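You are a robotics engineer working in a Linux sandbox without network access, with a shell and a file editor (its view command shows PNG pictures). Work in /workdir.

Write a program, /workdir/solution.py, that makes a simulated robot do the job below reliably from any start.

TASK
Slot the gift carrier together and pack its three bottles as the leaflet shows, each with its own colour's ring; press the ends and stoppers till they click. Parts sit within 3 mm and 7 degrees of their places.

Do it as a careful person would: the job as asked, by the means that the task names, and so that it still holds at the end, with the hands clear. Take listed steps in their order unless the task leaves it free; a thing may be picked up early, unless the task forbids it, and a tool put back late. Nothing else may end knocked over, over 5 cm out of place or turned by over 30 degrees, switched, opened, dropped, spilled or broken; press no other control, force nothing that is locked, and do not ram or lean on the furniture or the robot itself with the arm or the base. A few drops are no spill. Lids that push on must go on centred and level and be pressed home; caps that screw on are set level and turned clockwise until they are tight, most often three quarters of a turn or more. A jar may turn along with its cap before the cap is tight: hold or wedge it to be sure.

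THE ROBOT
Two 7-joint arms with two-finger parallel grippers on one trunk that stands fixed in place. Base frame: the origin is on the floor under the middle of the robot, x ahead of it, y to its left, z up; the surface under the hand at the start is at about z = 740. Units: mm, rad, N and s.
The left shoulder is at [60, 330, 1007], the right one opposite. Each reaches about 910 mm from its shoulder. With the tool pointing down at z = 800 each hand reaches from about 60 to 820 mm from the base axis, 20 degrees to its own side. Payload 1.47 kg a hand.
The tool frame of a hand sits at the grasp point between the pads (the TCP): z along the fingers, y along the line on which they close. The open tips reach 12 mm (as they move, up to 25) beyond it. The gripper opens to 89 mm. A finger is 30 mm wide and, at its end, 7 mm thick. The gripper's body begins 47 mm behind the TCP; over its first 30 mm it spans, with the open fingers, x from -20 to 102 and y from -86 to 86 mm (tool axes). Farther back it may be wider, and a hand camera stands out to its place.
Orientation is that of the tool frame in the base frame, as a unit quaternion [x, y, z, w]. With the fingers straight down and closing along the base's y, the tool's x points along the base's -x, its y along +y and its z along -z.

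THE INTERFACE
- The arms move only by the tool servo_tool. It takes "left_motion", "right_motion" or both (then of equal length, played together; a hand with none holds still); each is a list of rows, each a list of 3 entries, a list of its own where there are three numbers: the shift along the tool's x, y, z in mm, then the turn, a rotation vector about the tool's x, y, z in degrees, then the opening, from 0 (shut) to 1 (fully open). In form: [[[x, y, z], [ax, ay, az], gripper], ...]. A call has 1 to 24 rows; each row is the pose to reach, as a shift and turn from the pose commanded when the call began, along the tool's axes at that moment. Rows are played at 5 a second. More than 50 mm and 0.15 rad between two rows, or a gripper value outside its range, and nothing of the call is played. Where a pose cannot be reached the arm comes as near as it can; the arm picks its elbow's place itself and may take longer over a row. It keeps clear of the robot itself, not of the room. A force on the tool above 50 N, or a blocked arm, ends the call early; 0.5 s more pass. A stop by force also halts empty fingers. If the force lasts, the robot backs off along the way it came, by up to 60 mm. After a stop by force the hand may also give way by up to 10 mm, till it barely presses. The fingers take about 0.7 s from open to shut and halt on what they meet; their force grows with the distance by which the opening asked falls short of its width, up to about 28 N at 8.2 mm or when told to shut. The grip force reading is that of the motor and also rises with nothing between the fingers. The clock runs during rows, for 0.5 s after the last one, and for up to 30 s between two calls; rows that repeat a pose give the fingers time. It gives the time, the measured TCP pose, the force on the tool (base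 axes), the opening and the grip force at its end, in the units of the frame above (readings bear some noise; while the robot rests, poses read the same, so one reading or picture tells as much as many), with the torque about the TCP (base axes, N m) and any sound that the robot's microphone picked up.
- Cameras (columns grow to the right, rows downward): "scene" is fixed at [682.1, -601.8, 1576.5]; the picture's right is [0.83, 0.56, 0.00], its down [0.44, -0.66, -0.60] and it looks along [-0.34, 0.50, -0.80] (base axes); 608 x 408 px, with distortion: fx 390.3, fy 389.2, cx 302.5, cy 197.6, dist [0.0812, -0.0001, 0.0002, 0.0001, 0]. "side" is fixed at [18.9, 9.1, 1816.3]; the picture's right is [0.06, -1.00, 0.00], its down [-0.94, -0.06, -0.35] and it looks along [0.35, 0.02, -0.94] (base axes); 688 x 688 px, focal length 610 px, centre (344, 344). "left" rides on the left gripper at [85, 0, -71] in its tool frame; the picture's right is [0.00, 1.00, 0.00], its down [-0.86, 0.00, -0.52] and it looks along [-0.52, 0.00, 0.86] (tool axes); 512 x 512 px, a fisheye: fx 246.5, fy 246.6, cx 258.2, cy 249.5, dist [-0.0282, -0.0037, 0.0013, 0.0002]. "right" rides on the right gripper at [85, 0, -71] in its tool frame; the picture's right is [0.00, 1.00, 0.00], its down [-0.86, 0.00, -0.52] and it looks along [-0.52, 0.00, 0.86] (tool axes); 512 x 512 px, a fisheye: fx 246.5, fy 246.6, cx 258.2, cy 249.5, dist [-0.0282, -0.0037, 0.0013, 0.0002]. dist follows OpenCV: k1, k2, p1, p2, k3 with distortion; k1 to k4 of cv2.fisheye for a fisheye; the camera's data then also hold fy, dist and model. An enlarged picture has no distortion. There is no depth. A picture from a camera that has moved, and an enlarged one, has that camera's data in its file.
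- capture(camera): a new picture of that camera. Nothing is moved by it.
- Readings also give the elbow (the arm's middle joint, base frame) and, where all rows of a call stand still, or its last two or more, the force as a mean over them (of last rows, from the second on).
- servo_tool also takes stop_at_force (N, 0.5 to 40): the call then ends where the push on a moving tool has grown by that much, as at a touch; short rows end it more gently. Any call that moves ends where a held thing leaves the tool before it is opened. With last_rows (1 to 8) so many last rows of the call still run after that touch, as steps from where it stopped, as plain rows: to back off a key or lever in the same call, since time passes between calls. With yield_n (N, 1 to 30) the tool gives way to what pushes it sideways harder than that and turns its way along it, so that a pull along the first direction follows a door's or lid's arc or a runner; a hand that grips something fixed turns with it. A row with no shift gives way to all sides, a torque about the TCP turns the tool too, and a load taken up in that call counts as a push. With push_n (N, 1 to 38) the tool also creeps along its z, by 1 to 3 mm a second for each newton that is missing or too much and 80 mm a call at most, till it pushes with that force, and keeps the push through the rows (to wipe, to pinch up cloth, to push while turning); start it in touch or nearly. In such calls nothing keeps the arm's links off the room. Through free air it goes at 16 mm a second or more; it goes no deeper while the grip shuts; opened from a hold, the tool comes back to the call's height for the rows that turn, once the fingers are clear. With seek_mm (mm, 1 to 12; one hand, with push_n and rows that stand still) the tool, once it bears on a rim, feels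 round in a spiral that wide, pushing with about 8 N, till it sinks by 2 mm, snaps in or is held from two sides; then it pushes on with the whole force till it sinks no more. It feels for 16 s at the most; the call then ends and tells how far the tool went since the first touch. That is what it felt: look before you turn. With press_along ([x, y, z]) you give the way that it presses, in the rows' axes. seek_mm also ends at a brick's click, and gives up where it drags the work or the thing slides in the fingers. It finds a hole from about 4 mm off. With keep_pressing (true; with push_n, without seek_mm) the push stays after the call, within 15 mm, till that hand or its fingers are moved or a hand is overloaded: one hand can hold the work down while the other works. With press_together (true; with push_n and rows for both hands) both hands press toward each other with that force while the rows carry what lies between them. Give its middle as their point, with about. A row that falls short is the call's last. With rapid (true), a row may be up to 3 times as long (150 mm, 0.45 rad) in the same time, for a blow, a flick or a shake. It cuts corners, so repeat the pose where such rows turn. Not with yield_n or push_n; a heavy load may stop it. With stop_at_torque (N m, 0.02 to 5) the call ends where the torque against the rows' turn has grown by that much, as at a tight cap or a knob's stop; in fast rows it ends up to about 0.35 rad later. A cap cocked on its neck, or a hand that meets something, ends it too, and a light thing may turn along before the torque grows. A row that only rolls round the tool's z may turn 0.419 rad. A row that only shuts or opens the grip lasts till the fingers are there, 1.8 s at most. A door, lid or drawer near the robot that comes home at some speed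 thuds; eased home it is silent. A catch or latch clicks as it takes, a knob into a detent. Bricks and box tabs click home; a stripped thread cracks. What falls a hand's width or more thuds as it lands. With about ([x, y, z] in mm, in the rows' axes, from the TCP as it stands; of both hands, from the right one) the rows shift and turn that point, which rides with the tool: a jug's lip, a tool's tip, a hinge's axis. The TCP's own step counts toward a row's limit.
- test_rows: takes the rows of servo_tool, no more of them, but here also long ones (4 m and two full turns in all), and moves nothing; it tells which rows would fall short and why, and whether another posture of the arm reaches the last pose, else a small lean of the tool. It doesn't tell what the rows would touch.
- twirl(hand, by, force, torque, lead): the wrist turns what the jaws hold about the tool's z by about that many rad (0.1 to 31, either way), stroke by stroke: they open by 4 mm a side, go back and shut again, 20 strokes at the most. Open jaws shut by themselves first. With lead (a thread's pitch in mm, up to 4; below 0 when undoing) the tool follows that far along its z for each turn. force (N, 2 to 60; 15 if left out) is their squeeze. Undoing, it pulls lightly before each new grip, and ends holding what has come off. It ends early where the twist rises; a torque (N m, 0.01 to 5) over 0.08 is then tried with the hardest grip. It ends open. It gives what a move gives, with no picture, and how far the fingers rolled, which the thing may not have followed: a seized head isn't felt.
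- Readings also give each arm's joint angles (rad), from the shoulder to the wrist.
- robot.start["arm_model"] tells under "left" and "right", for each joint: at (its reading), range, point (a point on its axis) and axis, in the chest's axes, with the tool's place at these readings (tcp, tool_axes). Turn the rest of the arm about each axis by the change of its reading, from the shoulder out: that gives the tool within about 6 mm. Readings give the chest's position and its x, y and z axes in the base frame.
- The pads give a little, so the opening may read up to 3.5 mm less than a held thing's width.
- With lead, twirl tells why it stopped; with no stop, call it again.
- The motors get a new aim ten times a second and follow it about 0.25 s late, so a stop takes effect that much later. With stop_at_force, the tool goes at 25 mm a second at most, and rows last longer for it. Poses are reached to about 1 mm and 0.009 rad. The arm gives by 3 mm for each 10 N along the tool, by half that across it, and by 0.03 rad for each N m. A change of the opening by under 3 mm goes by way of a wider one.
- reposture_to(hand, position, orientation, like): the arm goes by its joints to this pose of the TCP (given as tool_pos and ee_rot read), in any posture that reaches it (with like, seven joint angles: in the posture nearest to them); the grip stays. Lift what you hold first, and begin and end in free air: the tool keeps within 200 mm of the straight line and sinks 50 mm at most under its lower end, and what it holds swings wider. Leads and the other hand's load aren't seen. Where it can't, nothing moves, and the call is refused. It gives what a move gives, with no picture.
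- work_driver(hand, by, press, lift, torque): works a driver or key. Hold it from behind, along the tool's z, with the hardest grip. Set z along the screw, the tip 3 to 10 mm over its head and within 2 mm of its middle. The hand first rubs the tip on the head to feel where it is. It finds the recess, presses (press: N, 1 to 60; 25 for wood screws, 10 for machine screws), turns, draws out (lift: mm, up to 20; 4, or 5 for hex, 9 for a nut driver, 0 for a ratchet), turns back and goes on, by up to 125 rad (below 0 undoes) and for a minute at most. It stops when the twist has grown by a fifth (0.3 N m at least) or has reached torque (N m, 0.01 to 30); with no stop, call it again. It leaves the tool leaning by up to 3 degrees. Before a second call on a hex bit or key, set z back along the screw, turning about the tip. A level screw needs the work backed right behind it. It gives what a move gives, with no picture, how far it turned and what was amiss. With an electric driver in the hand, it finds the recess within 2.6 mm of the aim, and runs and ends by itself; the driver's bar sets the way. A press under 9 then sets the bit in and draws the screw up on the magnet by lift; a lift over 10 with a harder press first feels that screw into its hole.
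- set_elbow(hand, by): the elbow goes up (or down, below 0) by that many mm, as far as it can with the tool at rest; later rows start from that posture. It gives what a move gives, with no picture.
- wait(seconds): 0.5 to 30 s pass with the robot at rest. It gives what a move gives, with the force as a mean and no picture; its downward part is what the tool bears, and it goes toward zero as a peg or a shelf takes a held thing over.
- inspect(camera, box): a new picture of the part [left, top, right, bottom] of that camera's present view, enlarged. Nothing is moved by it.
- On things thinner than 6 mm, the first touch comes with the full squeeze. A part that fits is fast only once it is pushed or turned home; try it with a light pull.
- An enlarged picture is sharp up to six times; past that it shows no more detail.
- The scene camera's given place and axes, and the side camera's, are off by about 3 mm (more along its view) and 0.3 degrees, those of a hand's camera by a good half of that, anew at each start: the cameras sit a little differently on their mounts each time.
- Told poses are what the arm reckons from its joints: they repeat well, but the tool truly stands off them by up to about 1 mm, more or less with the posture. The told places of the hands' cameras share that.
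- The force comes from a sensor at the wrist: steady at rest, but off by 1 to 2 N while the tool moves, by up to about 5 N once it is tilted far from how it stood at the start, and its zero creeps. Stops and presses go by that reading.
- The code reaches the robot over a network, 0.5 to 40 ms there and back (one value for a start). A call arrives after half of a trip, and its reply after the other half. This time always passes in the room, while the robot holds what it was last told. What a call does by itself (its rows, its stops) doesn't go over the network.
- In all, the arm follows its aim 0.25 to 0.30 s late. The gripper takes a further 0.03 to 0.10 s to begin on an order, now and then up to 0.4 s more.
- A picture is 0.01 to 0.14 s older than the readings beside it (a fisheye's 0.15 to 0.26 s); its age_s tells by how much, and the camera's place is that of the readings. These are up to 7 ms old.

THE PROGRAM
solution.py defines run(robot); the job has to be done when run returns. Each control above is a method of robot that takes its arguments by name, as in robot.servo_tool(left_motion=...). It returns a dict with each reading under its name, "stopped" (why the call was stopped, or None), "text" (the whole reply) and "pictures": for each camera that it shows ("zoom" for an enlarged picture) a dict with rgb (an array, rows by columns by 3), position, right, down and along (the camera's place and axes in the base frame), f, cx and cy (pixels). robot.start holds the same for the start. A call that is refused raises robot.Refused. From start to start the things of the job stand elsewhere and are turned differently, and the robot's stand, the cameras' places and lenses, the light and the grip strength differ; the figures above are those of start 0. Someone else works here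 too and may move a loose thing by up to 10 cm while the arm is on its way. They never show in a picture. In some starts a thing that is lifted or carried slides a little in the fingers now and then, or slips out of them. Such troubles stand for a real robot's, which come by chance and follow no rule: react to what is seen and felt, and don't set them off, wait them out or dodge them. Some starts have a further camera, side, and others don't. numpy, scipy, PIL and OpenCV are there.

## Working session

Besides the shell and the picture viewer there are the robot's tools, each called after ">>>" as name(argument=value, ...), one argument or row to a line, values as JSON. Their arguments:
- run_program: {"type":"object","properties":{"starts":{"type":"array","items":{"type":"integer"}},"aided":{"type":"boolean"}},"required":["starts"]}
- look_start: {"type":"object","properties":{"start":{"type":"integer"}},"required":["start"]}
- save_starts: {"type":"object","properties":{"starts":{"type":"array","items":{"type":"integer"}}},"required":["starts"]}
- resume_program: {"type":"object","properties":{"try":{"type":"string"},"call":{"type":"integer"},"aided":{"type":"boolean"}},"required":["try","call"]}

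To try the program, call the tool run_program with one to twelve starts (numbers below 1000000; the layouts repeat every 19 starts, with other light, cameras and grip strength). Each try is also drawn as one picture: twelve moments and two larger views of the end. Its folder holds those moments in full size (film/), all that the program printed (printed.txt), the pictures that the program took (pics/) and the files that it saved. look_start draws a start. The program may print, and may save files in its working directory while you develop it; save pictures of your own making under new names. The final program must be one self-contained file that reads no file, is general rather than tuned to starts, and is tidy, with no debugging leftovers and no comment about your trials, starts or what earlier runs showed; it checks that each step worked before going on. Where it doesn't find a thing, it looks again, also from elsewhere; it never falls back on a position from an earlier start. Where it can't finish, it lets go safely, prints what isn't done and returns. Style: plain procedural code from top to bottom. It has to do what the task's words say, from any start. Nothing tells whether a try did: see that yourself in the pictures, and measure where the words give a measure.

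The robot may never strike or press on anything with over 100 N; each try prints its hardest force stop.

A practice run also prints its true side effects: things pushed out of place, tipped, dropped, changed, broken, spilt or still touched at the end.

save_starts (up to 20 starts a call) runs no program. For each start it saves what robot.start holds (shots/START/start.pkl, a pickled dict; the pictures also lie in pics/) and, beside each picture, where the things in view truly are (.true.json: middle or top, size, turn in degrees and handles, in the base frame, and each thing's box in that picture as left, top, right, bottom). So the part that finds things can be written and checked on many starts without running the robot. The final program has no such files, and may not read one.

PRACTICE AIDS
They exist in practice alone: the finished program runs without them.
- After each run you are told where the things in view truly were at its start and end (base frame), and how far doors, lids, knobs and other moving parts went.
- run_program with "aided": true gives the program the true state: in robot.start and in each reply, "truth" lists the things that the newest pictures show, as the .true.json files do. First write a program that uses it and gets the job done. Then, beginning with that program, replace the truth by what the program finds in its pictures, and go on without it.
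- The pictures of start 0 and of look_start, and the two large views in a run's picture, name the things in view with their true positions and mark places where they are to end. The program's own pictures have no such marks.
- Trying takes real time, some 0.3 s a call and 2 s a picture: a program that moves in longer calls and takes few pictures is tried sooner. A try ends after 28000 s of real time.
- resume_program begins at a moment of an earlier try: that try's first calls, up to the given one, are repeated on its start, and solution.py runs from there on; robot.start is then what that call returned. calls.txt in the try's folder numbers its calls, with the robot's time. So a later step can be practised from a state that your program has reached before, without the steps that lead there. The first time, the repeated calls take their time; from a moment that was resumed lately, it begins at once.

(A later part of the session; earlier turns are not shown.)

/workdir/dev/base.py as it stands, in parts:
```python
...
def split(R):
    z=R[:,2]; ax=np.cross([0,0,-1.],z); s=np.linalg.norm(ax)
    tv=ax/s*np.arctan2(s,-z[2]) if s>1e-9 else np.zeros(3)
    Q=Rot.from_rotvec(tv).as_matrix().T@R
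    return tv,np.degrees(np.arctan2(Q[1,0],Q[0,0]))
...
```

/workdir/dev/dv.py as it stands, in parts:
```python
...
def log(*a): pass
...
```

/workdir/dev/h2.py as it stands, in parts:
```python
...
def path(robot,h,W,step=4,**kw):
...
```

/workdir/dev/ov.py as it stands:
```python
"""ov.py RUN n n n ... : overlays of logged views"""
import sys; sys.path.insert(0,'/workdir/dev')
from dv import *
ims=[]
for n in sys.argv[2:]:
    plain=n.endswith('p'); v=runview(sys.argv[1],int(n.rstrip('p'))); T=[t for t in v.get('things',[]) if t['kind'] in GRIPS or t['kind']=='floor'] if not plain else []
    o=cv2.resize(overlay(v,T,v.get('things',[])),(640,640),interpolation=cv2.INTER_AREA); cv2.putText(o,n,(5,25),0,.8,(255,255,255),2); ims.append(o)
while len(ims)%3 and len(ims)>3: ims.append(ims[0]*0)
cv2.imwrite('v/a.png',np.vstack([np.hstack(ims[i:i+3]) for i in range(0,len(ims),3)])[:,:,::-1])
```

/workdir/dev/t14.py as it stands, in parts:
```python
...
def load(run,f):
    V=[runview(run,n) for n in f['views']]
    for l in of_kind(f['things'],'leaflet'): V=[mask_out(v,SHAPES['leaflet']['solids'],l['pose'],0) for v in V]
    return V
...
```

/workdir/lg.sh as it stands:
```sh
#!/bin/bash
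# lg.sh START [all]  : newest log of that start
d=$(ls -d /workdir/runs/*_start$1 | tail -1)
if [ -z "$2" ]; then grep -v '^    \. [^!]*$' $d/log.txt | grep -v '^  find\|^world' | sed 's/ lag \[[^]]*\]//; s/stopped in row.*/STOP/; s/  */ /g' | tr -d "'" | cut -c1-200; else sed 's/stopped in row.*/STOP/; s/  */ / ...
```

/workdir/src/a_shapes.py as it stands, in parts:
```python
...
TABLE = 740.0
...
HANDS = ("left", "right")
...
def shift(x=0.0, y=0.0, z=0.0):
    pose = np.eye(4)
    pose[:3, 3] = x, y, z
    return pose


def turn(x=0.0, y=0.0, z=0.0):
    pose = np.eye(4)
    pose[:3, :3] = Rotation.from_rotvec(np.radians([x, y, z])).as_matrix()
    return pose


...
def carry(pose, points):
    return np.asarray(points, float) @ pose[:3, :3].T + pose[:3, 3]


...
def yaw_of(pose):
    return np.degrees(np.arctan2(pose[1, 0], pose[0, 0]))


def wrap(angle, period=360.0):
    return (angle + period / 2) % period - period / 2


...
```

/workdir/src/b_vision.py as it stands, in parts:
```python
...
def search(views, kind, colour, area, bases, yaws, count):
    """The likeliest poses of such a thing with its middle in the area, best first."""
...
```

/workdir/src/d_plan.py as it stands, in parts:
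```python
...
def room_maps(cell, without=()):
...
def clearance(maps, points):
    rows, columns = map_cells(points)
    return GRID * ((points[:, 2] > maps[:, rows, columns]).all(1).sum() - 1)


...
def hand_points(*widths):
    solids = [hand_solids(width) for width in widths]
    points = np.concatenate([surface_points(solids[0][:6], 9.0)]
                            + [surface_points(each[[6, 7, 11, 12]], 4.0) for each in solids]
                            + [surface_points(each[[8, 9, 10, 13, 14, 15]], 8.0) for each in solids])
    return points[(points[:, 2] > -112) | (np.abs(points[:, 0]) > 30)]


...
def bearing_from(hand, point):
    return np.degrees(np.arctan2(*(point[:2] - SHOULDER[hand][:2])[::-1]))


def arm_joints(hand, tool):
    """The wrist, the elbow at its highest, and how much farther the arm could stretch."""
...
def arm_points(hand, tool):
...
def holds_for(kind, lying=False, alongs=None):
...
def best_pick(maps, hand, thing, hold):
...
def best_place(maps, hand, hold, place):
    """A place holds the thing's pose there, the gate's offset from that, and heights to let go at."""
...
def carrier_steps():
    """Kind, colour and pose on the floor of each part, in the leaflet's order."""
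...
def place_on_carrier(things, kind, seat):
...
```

>>> run_program(
  starts=[45,48,46,47,53,100,101,102,105],
  aided=true,
)

```text
start 45: the program ran to its end; ended at 1578 s after 966 calls; force stops 0; side effects: none; picture: runs/030_start45/film.png
truly, at the start (base frame, mm): carrier floor middle [627.0, 15.0, 748.0], turned -90.0 degrees; carrier side middle [472.0, 317.0, 771.0], turned -97.0 degrees; carrier divider middle [669.0, 296.0, 772.0], turned -97.0 degrees; handle peg middle [601.0, -127.0, 757.0], turned -133.0 degrees; carrier side middle [517.0, 311.0, 771.0], turned -97.0 degrees; carrier divider middle [663.0, 250.0, 772.0], turned -97.0 degrees; handle peg middle [718.0, 5.0, 757.0], turned -23.0 degrees; handle bar middle [608.0, 77.0, 762.0], turned -3.0 degrees; red gift bottle middle [518.0, -14.0, 815.0], turned 116.0 degrees; red neck ring middle [566.0, -462.0, 746.0], turned -105.0 degrees; yellow gift bottle middle [680.0, -365.0, 821.0], turned -90.0 degrees; yellow neck ring middle [728.0, -444.0, 746.0], turned 179.0 degrees; blue gift bottle middle [664.0, -245.0, 821.0], turned 42.0 degrees; blue neck ring middle [467.0, -108.0, 746.0], turned 121.0 degrees; carrier end middle [681.0, 391.0, 853.0], turned -97.0 degrees; carrier end middle [675.0, 343.0, 853.0], turned -97.0 degrees
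truly, at the end (base frame, mm): carrier floor middle [570.0, 14.0, 748.0], turned -90.0 degrees; carrier side middle [602.0, 14.0, 789.0], turned 90.0 degrees; carrier divider middle [571.0, -17.0, 800.0], turned -89.0 degrees; handle peg middle [570.0, 120.0, 943.0], turned -149.0 degrees; carrier side middle [540.0, 14.0, 789.0], turned 90.0 degrees; carrier divider middle [571.0, 45.0, 800.0], turned -89.0 degrees; handle peg middle [571.0, -94.0, 943.0], turned -132.0 degrees; handle bar middle [570.0, 13.0, 938.0], turned 91.0 degrees; red gift bottle middle [571.0, 76.0, 831.0], turned 176.0 degrees; red neck ring middle [570.0, 75.0, 870.0], turned -151.0 degrees; yellow gift bottle middle [571.0, 15.0, 831.0], turned -15.0 degrees; yellow neck ring middle [571.0, 14.0, 870.0], turned -32.0 degrees; blue gift bottle middle [571.0, -48.0, 831.0], turned -63.0 degrees; blue neck ring middle [570.0, -49.0, 870.0], turned -132.0 degrees; carrier end middle [571.0, -80.0, 852.0], turned -90.0 degrees; carrier end middle [570.0, 109.0, 852.0], turned -89.0 degrees

start 48: the program ran to its end; ended at 798 s after 471 calls; force stops 0; side effects: none; picture: runs/030_start48/film.png
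truly, at the start (base frame, mm): carrier floor middle [413.0, 69.0, 748.0], turned -177.0 degrees; carrier side middle [317.0, 341.0, 771.0], turned -89.0 degrees; carrier divider middle [515.0, 350.0, 772.0], turned -89.0 degrees; handle peg middle [646.0, 466.0, 757.0], turned -58.0 degrees; carrier side middle [362.0, 342.0, 771.0], turned -89.0 degrees; carrier divider middle [516.0, 304.0, 772.0], turned -89.0 degrees; handle peg middle [253.0, 350.0, 757.0], turned 28.0 degrees; handle bar middle [267.0, 71.0, 746.0], turned -92.0 degrees; red gift bottle middle [539.0, -227.0, 821.0], turned 73.0 degrees; red neck ring middle [445.0, -237.0, 752.0], turned -96.0 degrees; yellow gift bottle middle [530.0, -315.0, 821.0], turned -90.0 degrees; yellow neck ring middle [359.0, -52.0, 746.0], turned 73.0 degrees; blue gift bottle middle [520.0, -36.0, 815.0], turned 102.0 degrees; blue neck ring middle [331.0, -269.0, 752.0], turned -12.0 degrees; carrier end middle [513.0, 446.0, 853.0], turned -89.0 degrees; carrier end middle [514.0, 398.0, 853.0], turned -89.0 degrees
truly, at the end (base frame, mm): carrier floor middle [413.0, 69.0, 748.0], turned -177.0 degrees; carrier side middle [415.0, 38.0, 789.0], turned -177.0 degrees; carrier divider middle [383.0, 67.0, 800.0], turned -177.0 degrees; handle peg middle [521.0, 74.0, 943.0], turned -70.0 degrees; carrier side middle [412.0, 100.0, 789.0], turned -177.0 degrees; carrier divider middle [445.0, 71.0, 800.0], turned -177.0 degrees; handle peg middle [308.0, 65.0, 943.0], turned -151.0 degrees; handle bar middle [414.0, 69.0, 938.0], turned -177.0 degrees; red gift bottle middle [476.0, 72.0, 831.0], turned 90.0 degrees; red neck ring middle [475.0, 72.0, 870.0], turned -161.0 degrees; yellow gift bottle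 middle [414.0, 70.0, 831.0], turned -73.0 degrees; yellow neck ring middle [415.0, 69.0, 870.0], turned 0.0 degrees; blue gift bottle middle [351.0, 66.0, 831.0], turned -33.0 degrees; blue neck ring middle [352.0, 65.0, 870.0], turned -54.0 degrees; carrier end middle [319.0, 64.0, 852.0], turned -177.0 degrees; carrier end middle [508.0, 74.0, 852.0], turned -177.0 degrees

start 46: the program ran to its end; ended at 1037 s after 549 calls; force stops 0; side effects: none; picture: runs/030_start46/film.png
truly, at the start (base frame, mm): carrier floor middle [537.0, 32.0, 748.0], turned -173.0 degrees; carrier side middle [378.0, 318.0, 771.0], turned -93.0 degrees; carrier divider middle [576.0, 311.0, 772.0], turned -93.0 degrees; handle peg middle [491.0, 295.0, 763.0], turned 47.0 degrees; carrier side middle [423.0, 315.0, 771.0], turned -93.0 degrees; carrier divider middle [573.0, 265.0, 772.0], turned -93.0 degrees; handle peg middle [591.0, 124.0, 757.0], turned 113.0 degrees; handle bar middle [334.0, 369.0, 748.0], turned -92.0 degrees; red gift bottle middle [716.0, -341.0, 815.0], turned 32.0 degrees; red neck ring middle [465.0, -431.0, 746.0], turned -97.0 degrees; yellow gift bottle middle [600.0, -313.0, 821.0], turned -113.0 degrees; yellow neck ring middle [566.0, -229.0, 752.0], turned -19.0 degrees; blue gift bottle middle [580.0, -155.0, 821.0], turned -90.0 degrees; blue neck ring middle [436.0, -225.0, 752.0], turned -130.0 degrees; carrier end middle [581.0, 407.0, 853.0], turned -93.0 degrees; carrier end middle [578.0, 359.0, 853.0], turned -93.0 degrees
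truly, at the end (base frame, mm): carrier floor middle [538.0, 33.0, 748.0], turned -173.0 degrees; carrier side middle [541.0, 2.0, 789.0], turned -173.0 degrees; carrier divider middle [569.0, 37.0, 800.0], turned -173.0 degrees; handle peg middle [643.0, 48.0, 773.0], turned 99.0 degrees; carrier side middle [534.0, 64.0, 789.0], turned -173.0 degrees; carrier divider middle [507.0, 29.0, 800.0], turned -173.0 degrees; handle peg middle [703.0, 37.0, 755.0], turned -9.0 degrees; handle bar middle [490.0, 28.0, 934.0], turned 7.0 degrees; red gift bottle middle [600.0, 40.0, 831.0], turned 40.0 degrees; red neck ring middle [599.0, 39.0, 870.0], turned -32.0 degrees; yellow gift bottle middle [539.0, 33.0, 831.0], turned -91.0 degrees; yellow neck ring middle [539.0, 31.0, 870.0], turned 1.0 degrees; blue gift bottle middle [475.0, 26.0, 831.0], turned 82.0 degrees; blue neck ring middle [476.0, 26.0, 870.0], turned -135.0 degrees; carrier end middle [444.0, 22.0, 852.0], turned -173.0 degrees; carrier end middle [631.0, 44.0, 852.0], turned -173.0 degrees
Not done: peg, peg

start 47: the program ran to its end; ended at 792 s after 477 calls; force stops 0; side effects: none; picture: runs/030_start47/film.png
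truly, at the start (base frame, mm): carrier floor middle [392.0, -123.0, 748.0], turned -175.0 degrees; carrier side middle [327.0, 245.0, 771.0], turned -90.0 degrees; carrier divider middle [525.0, 249.0, 772.0], turned -90.0 degrees; handle peg middle [564.0, -44.0, 757.0], turned 159.0 degrees; carrier side middle [372.0, 245.0, 771.0], turned -90.0 degrees; carrier divider middle [525.0, 203.0, 772.0], turned -90.0 degrees; handle peg middle [569.0, -6.0, 757.0], turned -91.0 degrees; handle bar middle [580.0, 413.0, 746.0], turned -21.0 degrees; red gift bottle middle [530.0, -335.0, 821.0], turned -90.0 degrees; red neck ring middle [426.0, -491.0, 746.0], turned 144.0 degrees; yellow gift bottle middle [530.0, -415.0, 821.0], turned -90.0 degrees; yellow neck ring middle [461.0, -359.0, 752.0], turned 77.0 degrees; blue gift bottle middle [530.0, -255.0, 821.0], turned -90.0 degrees; blue neck ring middle [658.0, -351.0, 746.0], turned -101.0 degrees; carrier end middle [525.0, 345.0, 853.0], turned -90.0 degrees; carrier end middle [525.0, 297.0, 853.0], turned -90.0 degrees
truly, at the end (base frame, mm): carrier floor middle [391.0, -123.0, 748.0], turned -175.0 degrees; carrier side middle [395.0, -154.0, 789.0], turned -175.0 degrees; carrier divider middle [423.0, -120.0, 800.0], turned -174.0 degrees; handle peg middle [497.0, -114.0, 943.0], turned 66.0 degrees; carrier side middle [389.0, -92.0, 789.0], turned 5.0 degrees; carrier divider middle [361.0, -126.0, 800.0], turned -174.0 degrees; handle peg middle [284.0, -133.0, 943.0], turned 22.0 degrees; handle bar middle [391.0, -123.0, 938.0], turned -175.0 degrees; red gift bottle middle [454.0, -117.0, 831.0], turned -114.0 degrees; red neck ring middle [453.0, -116.0, 870.0], turned -122.0 degrees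; yellow gift bottle middle [393.0, -122.0, 831.0], turned -55.0 degrees; yellow neck ring middle [393.0, -123.0, 870.0], turned 110.0 degrees; blue gift bottle middle [330.0, -130.0, 831.0], turned -160.0 degrees; blue neck ring middle [330.0, -128.0, 870.0], turned 43.0 degrees; carrier end middle [486.0, -114.0, 852.0], turned -174.0 degrees; carrier end middle [297.0, -132.0, 852.0], turned -174.0 degrees

start 53: the program ran to its end; ended at 859 s after 505 calls; force stops 0; side effects: none; picture: runs/030_start53/film.png
truly, at the start (base frame, mm): carrier floor middle [389.0, 138.0, 748.0], turned -176.0 degrees; carrier side middle [296.0, 363.0, 771.0], turned -89.0 degrees; carrier divider middle [494.0, 370.0, 772.0], turned -89.0 degrees; handle peg middle [467.0, -28.0, 757.0], turned -95.0 degrees; carrier side middle [341.0, 364.0, 771.0], turned -89.0 degrees; carrier divider middle [495.0, 324.0, 772.0], turned -89.0 degrees; handle peg middle [362.0, 34.0, 757.0], turned -155.0 degrees; handle bar middle [396.0, 365.0, 762.0], turned -89.0 degrees; red gift bottle middle [530.0, -185.0, 821.0], turned -90.0 degrees; red neck ring middle [472.0, 20.0, 746.0], turned 92.0 degrees; yellow gift bottle middle [530.0, -265.0, 821.0], turned -90.0 degrees; yellow neck ring middle [343.0, -140.0, 752.0], turned -117.0 degrees; blue gift bottle middle [286.0, 1.0, 815.0], turned -126.0 degrees; blue neck ring middle [580.0, -360.0, 746.0], turned -102.0 degrees; carrier end middle [493.0, 466.0, 853.0], turned -89.0 degrees; carrier end middle [493.0, 418.0, 853.0], turned -89.0 degrees
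truly, at the end (base frame, mm): carrier floor middle [390.0, 138.0, 748.0], turned -177.0 degrees; carrier side middle [392.0, 107.0, 789.0], turned 3.0 degrees; carrier divider middle [421.0, 140.0, 800.0], turned -177.0 degrees; handle peg middle [282.0, 133.0, 943.0], turned 169.0 degrees; carrier side middle [388.0, 169.0, 789.0], turned -177.0 degrees; carrier divider middle [359.0, 136.0, 800.0], turned -177.0 degrees; handle peg middle [495.0, 145.0, 943.0], turned -78.0 degrees; handle bar middle [389.0, 139.0, 938.0], turned -177.0 degrees; red gift bottle middle [453.0, 143.0, 831.0], turned -84.0 degrees; red neck ring middle [452.0, 142.0, 870.0], turned 43.0 degrees; yellow gift bottle middle [391.0, 138.0, 831.0], turned -90.0 degrees; yellow neck ring middle [392.0, 139.0, 870.0], turned -144.0 degrees; blue gift bottle middle [327.0, 135.0, 831.0], turned 163.0 degrees; blue neck ring middle [329.0, 134.0, 870.0], turned 74.0 degrees; carrier end middle [296.0, 133.0, 852.0], turned -177.0 degrees; carrier end middle [484.0, 144.0, 852.0], turned -176.0 degrees

start 100: the program ran to its end; ended at 1222 s after 822 calls; force stops 0; side effects: none; picture: runs/030_start100/film.png
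truly, at the start (base frame, mm): carrier floor middle [492.0, 0.0, 748.0], turned 117.0 degrees; carrier side middle [427.0, 295.0, 771.0], turned -90.0 degrees; carrier divider middle [625.0, 299.0, 772.0], turned -90.0 degrees; handle peg middle [368.0, 184.0, 757.0], turned 3.0 degrees; carrier side middle [472.0, 295.0, 771.0], turned -90.0 degrees; carrier divider middle [625.0, 253.0, 772.0], turned -90.0 degrees; handle peg middle [620.0, 13.0, 757.0], turned 136.0 degrees; handle bar middle [527.0, 295.0, 762.0], turned -90.0 degrees; red gift bottle middle [617.0, -280.0, 821.0], turned -89.0 degrees; red neck ring middle [489.0, -369.0, 752.0], turned 144.0 degrees; yellow gift bottle middle [618.0, -360.0, 821.0], turned -89.0 degrees; yellow neck ring middle [648.0, -93.0, 746.0], turned 129.0 degrees; blue gift bottle middle [504.0, -205.0, 821.0], turned -45.0 degrees; blue neck ring middle [752.0, -242.0, 746.0], turned -58.0 degrees; carrier end middle [625.0, 395.0, 853.0], turned -90.0 degrees; carrier end middle [625.0, 347.0, 853.0], turned -90.0 degrees
truly, at the end (base frame, mm): carrier floor middle [492.0, -1.0, 748.0], turned 117.0 degrees; carrier side middle [520.0, 13.0, 789.0], turned -63.0 degrees; carrier divider middle [478.0, 27.0, 800.0], turned -63.0 degrees; handle peg middle [445.0, 95.0, 943.0], turned 88.0 degrees; carrier side middle [465.0, -15.0, 789.0], turned -63.0 degrees; carrier divider middle [507.0, -28.0, 800.0], turned -63.0 degrees; handle peg middle [540.0, -96.0, 943.0], turned 59.0 degrees; handle bar middle [492.0, -1.0, 938.0], turned -63.0 degrees; red gift bottle middle [465.0, 54.0, 831.0], turned 27.0 degrees; red neck ring middle [466.0, 54.0, 870.0], turned -76.0 degrees; yellow gift bottle middle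 [493.0, 0.0, 831.0], turned -3.0 degrees; yellow neck ring middle [493.0, 0.0, 870.0], turned -96.0 degrees; blue gift bottle middle [521.0, -55.0, 831.0], turned -171.0 degrees; blue neck ring middle [520.0, -56.0, 870.0], turned -139.0 degrees; carrier end middle [535.0, -85.0, 852.0], turned -63.0 degrees; carrier end middle [450.0, 83.0, 852.0], turned -63.0 degrees

start 101: the program ran to its end; ended at 791 s after 457 calls; force stops 0; side effects: none; picture: runs/030_start101/film.png
truly, at the start (base frame, mm): carrier floor middle [595.0, -95.0, 748.0], turned -90.0 degrees; carrier side middle [477.0, 195.0, 771.0], turned -90.0 degrees; carrier divider middle [675.0, 199.0, 772.0], turned -90.0 degrees; handle peg middle [717.0, -129.0, 757.0], turned -73.0 degrees; carrier side middle [522.0, 195.0, 771.0], turned -90.0 degrees; carrier divider middle [675.0, 153.0, 772.0], turned -90.0 degrees; handle peg middle [440.0, -83.0, 757.0], turned 124.0 degrees; handle bar middle [516.0, -52.0, 746.0], turned 73.0 degrees; red gift bottle middle [571.0, -328.0, 821.0], turned -98.0 degrees; red neck ring middle [559.0, -564.0, 746.0], turned 75.0 degrees; yellow gift bottle middle [680.0, -465.0, 821.0], turned -90.0 degrees; yellow neck ring middle [706.0, -213.0, 746.0], turned 150.0 degrees; blue gift bottle middle [680.0, -305.0, 821.0], turned -90.0 degrees; blue neck ring middle [463.0, -203.0, 746.0], turned 62.0 degrees; carrier end middle [675.0, 295.0, 853.0], turned -90.0 degrees; carrier end middle [675.0, 247.0, 853.0], turned -90.0 degrees
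truly, at the end (base frame, mm): carrier floor middle [595.0, -94.0, 748.0], turned -90.0 degrees; carrier side middle [627.0, -95.0, 789.0], turned -90.0 degrees; carrier divider middle [596.0, -64.0, 800.0], turned -90.0 degrees; handle peg middle [595.0, -202.0, 943.0], turned -171.0 degrees; carrier side middle [565.0, -94.0, 789.0], turned -90.0 degrees; carrier divider middle [596.0, -125.0, 800.0], turned -90.0 degrees; handle peg middle [595.0, 11.0, 943.0], turned -129.0 degrees; handle bar middle [595.0, -96.0, 938.0], turned 90.0 degrees; red gift bottle middle [596.0, -32.0, 831.0], turned -7.0 degrees; red neck ring middle [596.0, -32.0, 870.0], turned 78.0 degrees; yellow gift bottle middle [596.0, -94.0, 831.0], turned 0.0 degrees; yellow neck ring middle [596.0, -93.0, 870.0], turned 149.0 degrees; blue gift bottle middle [596.0, -156.0, 831.0], turned -180.0 degrees; blue neck ring middle [595.0, -155.0, 870.0], turned -106.0 degrees; carrier end middle [595.0, -189.0, 852.0], turned -90.0 degrees; carrier end middle [595.0, 0.0, 852.0], turned -90.0 degrees

start 102: the program ran to its end; ended at 880 s after 500 calls; force stops 0; side effects: none; picture: runs/030_start102/film.png
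truly, at the start (base frame, mm): carrier floor middle [627.0, 15.0, 748.0], turned -90.0 degrees; carrier side middle [472.0, 317.0, 771.0], turned -97.0 degrees; carrier divider middle [669.0, 296.0, 772.0], turned -97.0 degrees; handle peg middle [601.0, -127.0, 757.0], turned -133.0 degrees; carrier side middle [517.0, 311.0, 771.0], turned -97.0 degrees; carrier divider middle [663.0, 250.0, 772.0], turned -97.0 degrees; handle peg middle [718.0, 5.0, 757.0], turned -23.0 degrees; handle bar middle [608.0, 77.0, 762.0], turned -3.0 degrees; red gift bottle middle [518.0, -14.0, 815.0], turned 116.0 degrees; red neck ring middle [566.0, -462.0, 746.0], turned -105.0 degrees; yellow gift bottle middle [680.0, -365.0, 821.0], turned -90.0 degrees; yellow neck ring middle [728.0, -444.0, 746.0], turned 179.0 degrees; blue gift bottle middle [664.0, -245.0, 821.0], turned 42.0 degrees; blue neck ring middle [467.0, -108.0, 746.0], turned 121.0 degrees; carrier end middle [681.0, 391.0, 853.0], turned -97.0 degrees; carrier end middle [675.0, 343.0, 853.0], turned -97.0 degrees
truly, at the end (base frame, mm): carrier floor middle [569.0, 15.0, 748.0], turned -90.0 degrees; carrier side middle [600.0, 15.0, 789.0], turned 90.0 degrees; carrier divider middle [569.0, -17.0, 800.0], turned -90.0 degrees; handle peg middle [569.0, -91.0, 943.0], turned -135.0 degrees; carrier side middle [538.0, 14.0, 789.0], turned 90.0 degrees; carrier divider middle [569.0, 46.0, 800.0], turned -90.0 degrees; handle peg middle [569.0, 122.0, 943.0], turned 72.0 degrees; handle bar middle [569.0, 15.0, 938.0], turned -90.0 degrees; red gift bottle middle [569.0, 77.0, 831.0], turned 177.0 degrees; red neck ring middle [568.0, 76.0, 870.0], turned 60.0 degrees; yellow gift bottle middle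 [569.0, 15.0, 831.0], turned -14.0 degrees; yellow neck ring middle [569.0, 14.0, 870.0], turned 29.0 degrees; blue gift bottle middle [569.0, -47.0, 831.0], turned -63.0 degrees; blue neck ring middle [569.0, -46.0, 870.0], turned -45.0 degrees; carrier end middle [569.0, -80.0, 852.0], turned -90.0 degrees; carrier end middle [568.0, 109.0, 852.0], turned -90.0 degrees

start 105: the program ran to its end; ended at 538 s after 283 calls; force stops 0; side effects: none; picture: runs/030_start105/film.png
truly, at the start (base frame, mm): carrier floor middle [413.0, 69.0, 748.0], turned -177.0 degrees; carrier side middle [318.0, 341.0, 771.0], turned -89.0 degrees; carrier divider middle [515.0, 350.0, 772.0], turned -89.0 degrees; handle peg middle [646.0, 466.0, 757.0], turned -58.0 degrees; carrier side middle [363.0, 342.0, 771.0], turned -89.0 degrees; carrier divider middle [516.0, 304.0, 772.0], turned -89.0 degrees; handle peg middle [253.0, 350.0, 757.0], turned 28.0 degrees; handle bar middle [267.0, 71.0, 746.0], turned -92.0 degrees; red gift bottle middle [539.0, -227.0, 821.0], turned 73.0 degrees; red neck ring middle [445.0, -237.0, 752.0], turned -96.0 degrees; yellow gift bottle middle [530.0, -315.0, 821.0], turned -90.0 degrees; yellow neck ring middle [359.0, -52.0, 746.0], turned 73.0 degrees; blue gift bottle middle [520.0, -36.0, 815.0], turned 102.0 degrees; blue neck ring middle [331.0, -269.0, 752.0], turned -12.0 degrees; carrier end middle [513.0, 446.0, 853.0], turned -89.0 degrees; carrier end middle [514.0, 398.0, 853.0], turned -89.0 degrees
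truly, at the end (base frame, mm): carrier floor middle [412.0, 69.0, 748.0], turned -177.0 degrees; carrier side middle [414.0, 38.0, 789.0], turned -177.0 degrees; carrier divider middle [382.0, 67.0, 800.0], turned -177.0 degrees; handle peg middle [646.0, 466.0, 757.0], turned -58.0 degrees; carrier side middle [411.0, 100.0, 789.0], turned -177.0 degrees; carrier divider middle [444.0, 70.0, 800.0], turned -177.0 degrees; handle peg middle [253.0, 350.0, 757.0], turned 28.0 degrees; handle bar middle [267.0, 71.0, 746.0], turned -92.0 degrees; red gift bottle middle [475.0, 72.0, 831.0], turned 90.0 degrees; red neck ring middle [474.0, 71.0, 870.0], turned -46.0 degrees; yellow gift bottle middle [414.0, 69.0, 831.0], turned -72.0 degrees; yellow neck ring middle [413.0, 69.0, 870.0], turned 121.0 degrees; blue gift bottle middle [350.0, 66.0, 831.0], turned -31.0 degrees; blue neck ring middle [331.0, -269.0, 752.0], turned -12.0 degrees; carrier end middle [318.0, 64.0, 852.0], turned -177.0 degrees; carrier end middle [507.0, 74.0, 852.0], turned -177.0 degrees
Not done: blue ring, stopper, stopper, stopper, bar, peg, peg
```

```bash
cd /workdir; ./lg.sh 105 | tail -12; awk '/^STEP dark bar|^ASIDE bar/{p=1} p' runs/030_start46/log.txt | grep -v '^    \. [^!]*$' | grep -v 'stopped in' | sed 's/  */ /g' | tr -d "'" | cut -c1-170 | head -70
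```

```text
 see v80 ring 1 met 0.76 share 1.00 (358.6,-52.7,741.0) [ 0.3 -1. 0.8 0. 0. 0. ] err [-0.4 -0.7 1. ]
 see v81 ring 1 met 0.77 share 1.00 (358.4,-52.9,741.0) [-0.1 -0.1 -0.1 0. 0. -0. ] err [-0.6 -0.9 1. ]
 see v83 floor 11 met 0.79 share 1.00 (412.3,67.5,739.9,2.9) [-0.2 -1.4 0. 0. -0. 0.1] err [ 0.3 -1.5 -0.1]
 see v84 floor 11 met 0.83 share 1.00 (413.1,67.7,739.7,2.9) [ 0.7 0.1 -0.2 -0. 0. 0. ] err [ 1.1 -1.3 -0.3]
 see v84 bottle 1 met 0.90 share 1.00 (413.3,67.7,755.6) [ 0.2 -0.1 -0.1 -0.1 0.1 -0. ] err [-0.7 -1.1 -0.4]
 held v84 ring [0.85 0.78 0.49 0.74 0.78] [ 0.1 0.1 0.1 -0. -0.1 0. ] err [-0.2 -1. 1.3]
 feel [0. 0.] [ 0.18 -0.04 8.44]
 home? 5.3 False
 CHECK True
 see v85 floor 12 met 0.83 share 1.00 (412.4,67.6,740.0,2.8) [-0.7 -0. 0.1 -0. 0. -0.1] err [ 0.4 -1.4 -0. ]
 see v85 ring 1 met 0.87 share 1.00 (412.7,68.1,864.0) [-0.1 0.2 0.1 0. 0. -0. ] err [-0.3 -0.9 0. ] tilt 2
END 895.2824649810791
ASIDE bar (340.8,367.3,757.4,-92.4,L87.3) [ 528.04 -239.74 746. ] right tilt 0 at [-90. 0. 2.] turn 0 open 32.0 drop 0.0 cost 7.9 HELPER left tilt 0 at [ 0. -2. 6.] turn 
 see v107 bar 1 met 1.02 share 1.00 (339.7,369.4,750.8,-92.4,L88.6) [-2. -6.6 0.9 1.3 -0. 1.3] err [-0.3 0.6 2.9] tilt 90
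 see v108 bar 1 met 1.02 share 1.00 (339.7,369.5,749.5,-92.4,L88.8) [-0.2 -1.3 -0. 0.2 0. -0.4] err [-0.3 0.8 1.6] tilt 90
 find dark bar [3.54F, 3.42F, 3.27F, 2.84] [(338.8,369.9,748.7,-92.7,L87.0)]
FOUND bar [(338.8,369.9,748.7,-92.7,L87.0)err [-1.2 1.2 1. ] tilt 90] truth [([334.0, 369.0, 748.0], -92.0, 90)]
SNAG bar (338.8,369.9,748.7,-92.7,L87.0)
ASIDE bar (338.8,369.9,748.7,-92.7,L87.0) [ 528.04 -239.74 746. ] right tilt 0 at [0. 0. 2.] turn 0 open 32.0 drop 0.0 cost 10.7 HELPER left tilt 0 at [-100. -2. 6.] turn
 see v111 bar 1 met 1.02 share 1.00 (339.4,369.1,747.4,-92.5,L87.8) [ 0.8 -1.2 -0.7 0.9 0.2 0.9] err [-0.6 0.3 -0.3] tilt 90
 see v112 bar 1 met 1.01 share 0.96 (339.4,368.9,747.8,-92.5,L88.0) [ 0.2 0.4 -0. 0.2 -0. -0.3] err [-0.6 0.2 0. ] tilt 90
 see v114 bar 1 met 1.01 share 0.93 (490.4,-22.5,1027.8,0.1,L0.3) [-0.4 0.2 0.2 -0. 0.2 -0.1] err [ 0.4 0.5 -0.2]
 see v115 bar 1 met 1.01 share 0.96 (490.3,-22.7,1027.9,0.1) [-0.1 -0.1 0.1 0. -0.1 0.1] err [ 0.4 0.3 -0.1]
 held v116 bar [1.05 1. 0.87 0.97 0.98] [-0.1 0.1 0. -0. -0.1 0. ] err [ 0.2 0.6 -0.5]
 feel [0. 0.] [-0.6 -0.14 5.86]
 see v117 bar 1 met 1.01 share 0.95 (528.1,-239.6,746.4,-46.9) [ 0.1 0.1 0.4 -0. 0. -0.2] err [0.1 0.4 0.4]
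STEP dark bar [0. 0.] right tilt 0 at [-117. 0. 2.] turn 0 open 32.0 drop 0 cost 7.5 1059
 see v118 bar 1 met 1.04 share 0.95 (528.4,-239.8,746.3,-46.9) [ 0.3 0.1 -0.1 0. -0. 0. ] err [0.4 0.2 0.3]
 see v119 bar 1 met 0.67 share 0.97 (528.4,-239.8,746.2,-46.9) [-0. 0. -0.1 0. -0. -0. ] err [ 34.4 -32.8 0.2]
 see v121 floor 16 met 0.97 share 1.00 (537.1,33.9,740.1,7.1) [ 0.2 1.1 0. -0. -0. 0. ] err [-0.9 0.9 0.1]
 held v121 bar [0.89 0.84 0.79 0.79 0.83] [ 0. 0.1 0. -0. -0. 0.1] err [47.4 5.4 0.3]
 held v122 bar [0.87 0.81 0.8 0.77 0.79] [ 0. 0. 0. -0. 0. 0.] err [47.6 6.1 -0.4]
 feel [0. 0.] [ 0.19 -0.02 5.1 ]
 see v123 floor 16 met 0.98 share 1.00 (537.2,33.9,740.1,7.0) [ 0.2 -0. 0. 0. 0. -0.2] err [-0.8 0.9 0.1]
 held v123 bar [0.89 0.84 0.8 0.8 0.82] [ 0. -0. 0. 0. -0. -0.] err [46.7 6.2 -0.2] tilt 1
 held v124 bar [0.87 0.83 0.79 0.77 0.81] [-0. 0. -0. -0. 0. -0.] err [47.9 5.4 0.8] tilt 1
 feel [0. 0.] [-0.59 0.89 5.09]
 feel [0. 0.] [0.23 0.12 4.57]
 bar to go 25.4
 bar to go -0.7
 bar to go 0.2
 CHECK False
 see v125 floor 17 met 0.76 share 1.00 (537.5,33.7,739.9,6.7) [ 0.2 -0.3 -0.1 -0. -0. -0.3] err [-0.5 0.7 -0.1]
STEP green peg [106.6 0. ] left tilt 14 at [ 7. 0. 26.] turn 315 open 29.0 drop 11.5 cost 7.7 1144
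 see v126 peg 1 met 0.87 share 1.00 (490.7,294.9,746.1) [ 0.4 -0.8 -0.2 0. 0. 0. ] err [-0.3 -0.1 -0.4]
 see v127 peg 1 met 0.86 share 0.93 (490.5,294.9,746.2) [-0.2 -0.1 0.1 0. 0. 0. ] err [-0.5 -0.1 -0.3]
 see v129 floor 17 met 0.80 share 1.00 (537.6,33.7,740.0,6.8) [ 0.1 -0. 0. 0.1 0. 0.1] err [-0.4 0.7 -0. ]
 see v130 floor 17 met 0.85 share 1.00 (537.3,33.4,740.0,6.8) [-0.3 -0.3 0. 0.1 -0. 0. ] err [-0.7 0.3 0. ]
 see v130 bar 1 met 0.31 share 1.00 (536.9,33.1,932.1,6.9) [-0.5 0.1 0.1 -0. -0. 0. ] err [46.9 5.1 4.1] tilt 5
 held v130 peg [0.93 0.82 0.45 0.81 0.87] [-0. 0.3 0.1 -0.2 -0. -0.1] err [ 0.3 0. -0.5] tilt 1
 feel [0. 0.] [-0.04 -0.53 5.06]
 home? 11.1 False
 . 786 l n4 [644.1 45.2 988.1] lag [-0.1 0.6 0.2 0. 0.1 -0.4] F [-0.6 -0.5 -0.1] w 19.6 g 0.1 ! heard: thud
 CHECK True
 see v131 floor 18 met 0.72 share 1.00 (537.4,33.4,740.0,6.8) [ 0.1 0.1 -0.1 0.1 0. -0. ] err [-0.6 0.4 -0. ]
 see v131 peg 1 met 0.24 share 0.00 (642.9,45.1,926.1) [-0.4 -0.7 0.2 0. -0. 0. ] err [ -0.1 -2.9 169.6]
 elbow left 16 [-65.0, 352.0, 1276.1]
 CARRIER [0.53 0.26 0.37 0.26 0.28 0.15 0.15] (536.9,33.6,739.7,6.7)
 see v133 peg 1 met 0.21 share 0.00 (642.2,45.9,925.5) [-0.6 -0.2 -0.2 0. -0. 0. ] err [ -0.8 -2.1 169. ]
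 see v135 peg 1 met 0.58 share 0.84 (589.7,124.8,739.4) [-0.9 0.1 -0.6 -0. 0. 0. ] err [-1.3 0.8 -1.1]
 find green peg [2.68, 2.47, 1.66F, 1.62F] [(643.8,48.0,741.9)]
FOUND peg [(643.8,48.0,741.9)err [ 0.8 0. -14.6]] truth [([643.0, 48.0, 773.0], 99.0, 0), ([591.0, 124.0, 757.0], 113.0, 0)]
 CARRIER [0.54 0.26 0.37 0.27 0.28 0.14 0.13] (537.3,33.5,739.5,6.8)
STEP green peg [106.6 0. ] left tilt -14 at [-7. 0. 26.] turn 90 open 29.0 drop 11.5 cost 11.0 1346
 see v138 peg 1 met 0.88 share 0.90 (590.9,124.3,739.1) [ 1.2 -0.6 -0.2 -0. 0. 0. ] err [-0.1 0.3 -1.4]
 see v139 peg 1 met 0.88 share 0.51 (590.9,124.4,740.0) [-0.1 0.2 0.8 -0. -0. -0. ] err [-0.1 0.4 -0.5]
 see v141 floor 17 met 0.66 share 1.00 (537.9,33.5,739.6,6.6) [ 0.5 -0.1 -0.1 -0. 0. -0.1] err [-0.1 0.5 -0.4]
 see v142 floor 17 met 0.70 share 1.00 (537.6,33.5,739.7,6.7) [-0.3 -0. -0.2 0. 0. 0.1] err [-0.4 0.5 -0.3]
 see v142 bar 1 met 0.15 share 0.11 (537.6,33.5,931.6,6.7) [-0.1 0. -0. -0. 0. 0. ] err [47.6 5.5 3.6] tilt 5
 held v142 peg [0.93 0.88 0.44 0.81 0.87] [-0. -0. 0.1 0.1 -0. -0. ] err [ 0.2 0. -0.2] tilt 1
 feel [0. 0.] [-0.21 -0.06 4.87]
 home? 11.1 False
 . 891 l n4 [643.4 45.8 987.2] lag [-0.1 0.4 -0. -0.1 0. -0. ] F [-0.4 -0.3 -0.4] w 19.9 g 0.1 ! heard: thud
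 CHECK True
 see v143 floor 18 met 0.69 share 1.00 (537.7,33.3,739.8,6.8) [ 0.1 -0.2 -0. -0. 0. 0.1] err [-0.3 0.3 -0.2]
 see v143 peg 1 met 0.31 share 0.00 (643.8,45.8,925.9) [-0.2 -0.1 0.1 0. -0. 0. ] err [ 0.8 -2.2 169.4]
 CARRIER [0.54 0.37 0.28 0.25 0.29 0.13 0.13] (537.3,33.8,739.7,6.8)
 see v145 peg 1 met 0.20 share 0.00 (642.4,46.2,925.5) [ 0.1 0.8 -0.2 -0. 0. 0. ] err [ -0.6 -1.8 169. ]
 see v147 peg 1 met 0.34 share 0.67 (643.7,47.9,742.6) [-0. -0.1 0.7 -0. 0. 0. ] err [ 0.7 -0.1 -13.9]
 find green peg [2.41, 1.69F, 1.62F, 1.58, 1.45F] [(643.6,47.8,742.0)]
FOUND peg [(643.6,47.8,742.0)err [ 0.6 -0.2 -14.5]] truth [([643.0, 48.0, 773.0], 99.0, 0), ([703.0, 37.0, 755.0], -9.0, 135)]
 find green peg [1.76F, 1.69F, 1.45, 1.09] []
```

```bash
cd /workdir && cat > dev/t21.py <<'E'
import sys; sys.path.insert(0,'/workdir/dev')
from dv import *
V=pickle.load(open('runs/030_start105/views.pkl','rb')); things=[v for v in V if 'things' in v][-1]['things']
tab=re.search(r'table \[([^\]]*)\]',open('runs/030_start105/log.txt').read())[1]
cell=dict(things=things,table=np.array(tab.split(),float),unseen=TABLE)
print(cell['table'])
k,c,seat=carrier_steps()[11]; place=place_on_carrier(things,k,seat)
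ring=[t for t in things if t['kind']=='ring' and t['state']=='loose'][0]
maps=room_maps(cell,[ring])
for hold in holds_for('ring'):
  for hand in HANDS:
    out=[]
    for angle in (0,180):
        tool=shift(z=5)@place['pose']@turn(z=angle)@hold['grip']
        roll=abs(wrap(yaw_of(tool)-bearing_from(hand,tool[:3,3]-247*tool[:3,2])))
        out.append((angle,round(arm_joints(hand,tool)[2]),round(roll),clearance(maps,carry(tool,hand_points(53.0))),clearance(maps,arm_points(hand,tool))))
    print(hold['cost'],hand,out,'pick %.1f'%best_pick(maps,hand,ring,hold)[0],'place %.1f'%best_place(maps,hand,hold,place)[0])
E
python3 dev/t21.py; grep -n '^def measure' -B62 -A45 src/b_vision.py
```

```text
[ 255.  940. -565.  675.]
0.0 left [(0, 207, 45, np.float64(2.0), np.float64(24.0)), (180, 207, 135, np.float64(-2.0), np.float64(24.0))] pick inf place 6.5
0.0 right [(0, 123, 51, np.float64(2.0), np.float64(24.0)), (180, 123, 129, np.float64(-2.0), np.float64(24.0))] pick inf place 7.0
2.0 left [(0, 169, 52, np.float64(-2.0), np.float64(24.0)), (180, 252, 140, np.float64(4.0), np.float64(24.0))] pick inf place 4.7
2.0 right [(0, 85, 57, np.float64(-2.0), np.float64(24.0)), (180, 167, 134, np.float64(4.0), np.float64(24.0))] pick inf place 5.0
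4.0 left [(0, 140, 60, np.float64(-2.0), np.float64(24.0)), (180, 217, 144, np.float64(4.0), np.float64(24.0))] pick inf place 4.9
4.0 right [(0, 54, 63, np.float64(-2.0), np.float64(24.0)), (180, 134, 138, np.float64(4.0), np.float64(24.0))] pick inf place 5.2
7.0 left [(0, 120, 67, np.float64(-2.0), np.float64(24.0)), (180, 180, 147, np.float64(6.0), np.float64(24.0))] pick inf place 4.2
7.0 right [(0, 34, 68, np.float64(-2.0), np.float64(24.0)), (180, 100, 141, np.float64(6.0), np.float64(24.0))] pick inf place 4.6
3.0 left [(0, 252, 40, np.float64(4.0), np.float64(24.0)), (180, 169, 128, np.float64(-2.0), np.float64(24.0))] pick inf place 4.0
3.0 right [(0, 167, 46, np.float64(4.0), np.float64(24.0)), (180, 85, 123, np.float64(-2.0), np.float64(24.0))] pick inf place 4.4
6.0 left [(0, 217, 36, np.float64(4.0), np.float64(24.0)), (180, 140, 120, np.float64(-2.0), np.float64(24.0))] pick inf place 4.0
6.0 right [(0, 134, 42, np.float64(4.0), np.float64(24.0)), (180, 54, 117, np.float64(-2.0), np.float64(24.0))] pick inf place 4.5
190-        better = filled > scores
191-        places[better], turns[better], scores[better] = moved[better], turned[better], filled[better]
192-        order = np.argsort(-scores)[:max(150, int(0.98 * len(places)))]
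193-        places, turns, scores = places[order], turns[order], scores[order]
194-    return [twist(six) for six in np.c_[places, Rotation.from_matrix(turns).as_rotvec(degrees=True)]]
195-
196-
197-# ---------------------------------------------------------------- measuring
198-
199-def edge_clues(thing, view, others, frame, reach):
200-    """For each edge sample, up to three picture edges near it.
201-
202-    Gives their offsets in mm, their strengths, and how the sample's own offset changes with a
203-    twist of the thing about the frame and with a twist of the camera.
204-    """
205-    rows = edge_samples(thing, view, others)
206-    if len(rows) == 0:
207-        return np.zeros((0, 3)), np.zeros((0, 3)), np.zeros((0, 12))
208-    points = rows[:, :3]
209-    pixels = project(view, points)
210-    slopes = np.stack([project(view, points + 0.1 * axis) - pixels for axis in np.eye(3)], 2) * 10
211-    along = unit(np.einsum("nij,nj->ni", slopes, rows[:, 3:6]))
212-    across = along[:, ::-1] * [1, -1]
213-    facing = np.einsum("ni,nij->nj", across, slopes)
214-    scale = np.linalg.norm(facing, axis=1)
215-    facing /= scale[:, None]
216-    stride = np.clip(scale / 3, 1, 2.5)[:, None]
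217-    half = int(np.clip(reach * np.median(scale / stride[:, 0]) + 3, 5, 45))
218-    steps = np.arange(-half, half + 1) * stride
219-    line = pixels[:, None] + steps[..., None] * across[:, None]
220-    rgb = np.mean([colours_at(view, line + along[:, None] * stride[..., None] * aside) for aside in (-2, -1, 0, 1, 2)], 0)
221-    change = np.linalg.norm(rgb[:, 2:] - rgb[:, :-2], axis=2)
222-    contrast = change / (np.minimum(rgb[:, 2:], rgb[:, :-2]).mean(2) + 50)
223-    strength = contrast ** 2 / (contrast ** 2 + 0.12 ** 2)
224-    inward = np.sign((facing * rows[:, 6:9]).sum(1))[:, None]
225-    own = likeness(view, rgb, thing["colour"])
226-    inside = np.where(inward > 0, np.roll(own, -2, 1), np.roll(own, 2, 1))[:, 1:-1]
227-    strength *= np.where(inward == 0, 0.7, 1 - 0.6 * rows[:, 9:] * (1 - inside))
228-    before, middle, after = change[:, :-2], change[:, 1:-1], change[:, 2:]
229-    strength = strength[:, 1:-1] * (middle >= before) * (middle > after) * clear_at(view, line[:, 2:-2])
230-    offsets = steps[:, 2:-2] + stride * np.clip(0.5 * (after - before) / (2 * middle - before - after + 1e-6), -1, 1)
231-    offsets /= scale[:, None]
232-    order = np.argsort(-strength * np.exp(-0.5 * (offsets / reach) ** 2), 1)[:, :3]
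233-    columns = []
234-    for pose, sign in ((frame, 1), (view["pose"], -1)):
235-        normals = facing @ pose[:3, :3]
236-        columns += [sign * normals, sign * np.radians(np.cross(carry(inverse(pose), points), normals))]
237-    return np.take_along_axis(offsets, order, 1), np.take_along_axis(strength, order, 1), np.hstack(columns)
238-
239-
240-def all_clues(group, views, others, frame, reach):
241-    clues = [edge_clues(thing, view, others, frame, reach) for thing in group for view in views]
242-    return [np.concatenate(part) for part in zip(*clues)]
243-
244-
245-def weigh_clues(offsets, strengths, expected, blur):
246-    """The weight of each sample, and the offset that its picture edges speak for."""
247-    nearness = strengths * np.exp(-0.5 * ((offsets - expected[:, None]) / blur) ** 2)
248-    total = nearness.sum(1)
249-    return total / (total + 0.25), (nearness * offsets).sum(1) / (total + 1e-9)
250-
251-
252:def measure(group, views, others, spread, frame=None):
253-    """Moves the group as one onto its edges in the views; gives the share of edges that are met.
254-
255-    The spread says how far off the group may be, along and about the axes of the frame.
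256-    """
257-    spread = np.array(spread, float)
258-    start = frame = group[0]["pose"] if frame is None else frame
259-    size = max(np.linalg.norm(middle_of(thing)[0] - frame[:3, 3]) + middle_of(thing)[1] for thing in group)
260-    reach = 2 * np.hypot(spread[:3].max(), 0.7 * size * np.radians(spread[3:].max())) + 1.5
261-    draws = np.random.default_rng(0).normal(size=(1200, 6)) * np.linspace(0, 1.3, 1200)[:, None]
262-    weights = np.zeros(0)
263-    for stage, (reach, blurs) in enumerate([(reach, (1.5, 1.0, 0.8)), (3.0, (0.8, 0.6, 0.5, 0.45, 0.45))]):
264-        offsets, strengths, slopes = all_clues(group, views, others, frame, reach)
265-        if len(offsets) < 8:
266-            return 0.0
267-        slopes, done, steps = slopes[:, :6], untwist(inverse(start) @ frame), np.zeros((1, 6))
268-        if stage == 0:
269-            few = slice(None, None, len(offsets) // 400 + 1)
270-            misses = offsets[few] - (draws * spread @ slopes[few].T)[..., None]
271-            scores = (strengths[few] / (1 + (misses / (0.8 + reach / 10)) ** 2)).max(2).mean(1)
272-            steps = (draws * spread)[np.argsort(0.002 * (draws ** 2).sum(1) - scores)[:8]]
273-        results = []
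274-        for step in steps:
275-            for blur in blurs:
276-                weights, aims = weigh_clues(offsets, strengths, slopes @ step, blur)
277-                weighted = slopes.T * weights * min(1.0, 300 / len(weights))
278-                step = np.linalg.solve(weighted @ slopes + np.diag(spread ** -2.0), weighted @ aims - done / spread ** 2)
279-            results.append((weights.mean() - 0.002 * ((step / spread) ** 2).sum(), step))
280-        moved = frame @ twist(max(results, key=lambda result: result[0])[1])
281-        for thing in group:
282-            thing["pose"] = moved @ inverse(frame) @ thing["pose"]
283-        frame = moved
284-    return float(weights.mean() / 0.75)
285-
286-
287-LIES_FLAT = (3.0, 3.0, 0.4, 0.08, 0.08, 2.0)
288-MOUNT_SPREAD = np.array([2.0, 2.0, 3.0, 0.2, 0.2, 0.2])
289-
290-
291-def true_mount(mount, views, things, others):
292-    """The camera's place on the hand that makes views from all round agree about the things."""
293-    start = mount
294-    for blur in (3.0, 2.0, 1.3, 0.8, 0.6, 0.5, 0.45):
295-        matrix, vector = np.diag(MOUNT_SPREAD ** -2.0), -untwist(inverse(start) @ mount) / MOUNT_SPREAD ** 2
296-        seen, parts = [dict(view, pose=view["tool"] @ mount) for view in views], []
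297-        for thing in things:
```

```bash
cd /workdir && cat >> dev/t21.py <<'E'
print('-----')
for run in ('030_start105','030_start48'):
    V=pickle.load(open(f'runs/{run}/views.pkl','rb')); things=[v for v in V if 'things' in v][3]['things']
    ring=[t for t in things if t['kind']=='ring' and t['colour']=='blue'][0]
    print(run,[(t['kind'],t['pose'][:3,3].round(1).tolist(),round(yaw_of(t['pose']),1)) for t in things if np.linalg.norm(t['pose'][:2,3]-ring['pose'][:2,3])<170])
    cell['things']=things; maps=room_maps(cell,[ring])
    for hold in holds_for('ring')[:3]:
      for hand in HANDS[1:]:
        print(hold['cost'],hand,[(a,int(arm_joints(hand,T)[2]),int(clearance(maps,carry(T,hand_points(54.0,46.0))))) for a in range(0,360,15) for T in [ring['pose']@turn(z=a)@hold['grip']]])
E
python3 dev/t21.py | sed -n '/-----/,$p'; grep '^STEP blue ring' runs/0*_start48/log.txt; python3 dev/ov.py 030_start105 5p 6p 7p 9p >/dev/null 2>&1; ls runs/030_start105/pics | head -3
```

```text
-----
030_start105 [('bottle tray', [447.1, -234.0, 740.9], np.float64(0.1)), ('ring', [444.8, -236.4, 746.0], np.float64(-0.0)), ('ring', [330.9, -268.1, 746.0], np.float64(0.0)), ('stopper', [272.9, -178.7, 739.3], np.float64(-0.0)), ('stopper', [261.0, -287.1, 739.6], np.float64(0.0))]
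0.0 right [(0, 82, -2), (15, 82, -2), (30, 82, -2), (45, 82, -2), (60, 82, -2), (75, 82, -2), (90, 82, -2), (105, 82, -2), (120, 82, -2), (135, 82, -2), (150, 82, -2), (165, 82, -2), (180, 82, -2), (195, 82, -2), (210, 82, -2), (225, 82, -2), (240, 82, -2), (255, 82, -2), (270, 82, -2), (285, 82, -2), (300, 82, -2), (315, 82, -2), (330, 82, -2), (345, 82, -2)]
2.0 right [(0, 27, -2), (15, 26, -2), (30, 28, 0), (45, 35, -2), (60, 46, -2), (75, 59, -2), (90, 75, -2), (105, 90, -2), (120, 105, -2), (135, 118, -2), (150, 129, -2), (165, 137, -2), (180, 142, -2), (195, 143, 0), (210, 141, 0), (225, 135, -2), (240, 126, -2), (255, 115, -2), (270, 101, -2), (285, 86, -2), (300, 70, -2), (315, 55, -2), (330, 43, -2), (345, 33, -2)]
4.0 right [(0, -10, -2), (15, -13, 0), (30, -9, 0), (45, 3, -2), (60, 23, -2), (75, 50, -2), (90, 80, -2), (105, 109, -2), (120, 136, -2), (135, 160, -2), (150, 180, -2), (165, 194, -2), (180, 202, -2), (195, 204, -2), (210, 200, 0), (225, 190, 0), (240, 175, -2), (255, 154, -2), (270, 129, -2), (285, 101, -2), (300, 71, -2), (315, 42, -2), (330, 17, -2), (345, -1, -2)]
030_start48 [('bottle tray', [444.8, -233.7, 740.7], np.float64(-0.0)), ('ring', [446.3, -237.0, 746.0], np.float64(-0.0)), ('ring', [331.7, -268.7, 746.0], np.float64(-0.0)), ('stopper', [274.0, -179.5, 738.7], np.float64(0.0)), ('stopper', [261.6, -287.9, 739.4], np.float64(-0.0))]
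0.0 right [(0, 82, -2), (15, 82, -2), (30, 82, -2), (45, 82, -2), (60, 82, -2), (75, 82, -2), (90, 82, -2), (105, 82, -2), (120, 82, -2), (135, 82, -2), (150, 82, -2), (165, 82, -2), (180, 82, -2), (195, 82, -2), (210, 82, -2), (225, 82, -2), (240, 82, -2), (255, 82, -2), (270, 82, -2), (285, 82, -2), (300, 82, -2), (315, 82, -2), (330, 82, -2), (345, 82, -2)]
2.0 right [(0, 28, -2), (15, 26, -2), (30, 29, -2), (45, 36, -2), (60, 47, -2), (75, 60, -2), (90, 75, -2), (105, 91, -2), (120, 106, -2), (135, 119, -2), (150, 130, -2), (165, 138, -2), (180, 143, -2), (195, 144, -2), (210, 142, -2), (225, 136, -2), (240, 127, -2), (255, 115, -2), (270, 101, -2), (285, 86, -2), (300, 71, -2), (315, 56, -2), (330, 43, -2), (345, 34, -2)]
4.0 right [(0, -10, -2), (15, -12, -2), (30, -8, -2), (45, 3, -2), (60, 24, -2), (75, 51, -2), (90, 81, -2), (105, 110, -2), (120, 137, -2), (135, 161, -2), (150, 180, -2), (165, 194, -2), (180, 203, -2), (195, 205, -2), (210, 201, -2), (225, 191, 0), (240, 175, -2), (255, 154, -2), (270, 129, -2), (285, 101, -2), (300, 71, -2), (315, 43, -2), (330, 17, -2), (345, 0, -2)]
runs/028_start48/log.txt:STEP blue ring [-62.4   0. ] right tilt 27 at [9. 0. 9.] turn 240 open 62.0 drop 5.0 cost 16.7 857
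runs/030_start48/log.txt:STEP blue ring [-62.4   0. ] left tilt 38 at [ 8.  0. 11.] turn 225 open 62.0 drop 5.0 cost 18.7 824
000_left.json
000_left.png
000_right.json
```

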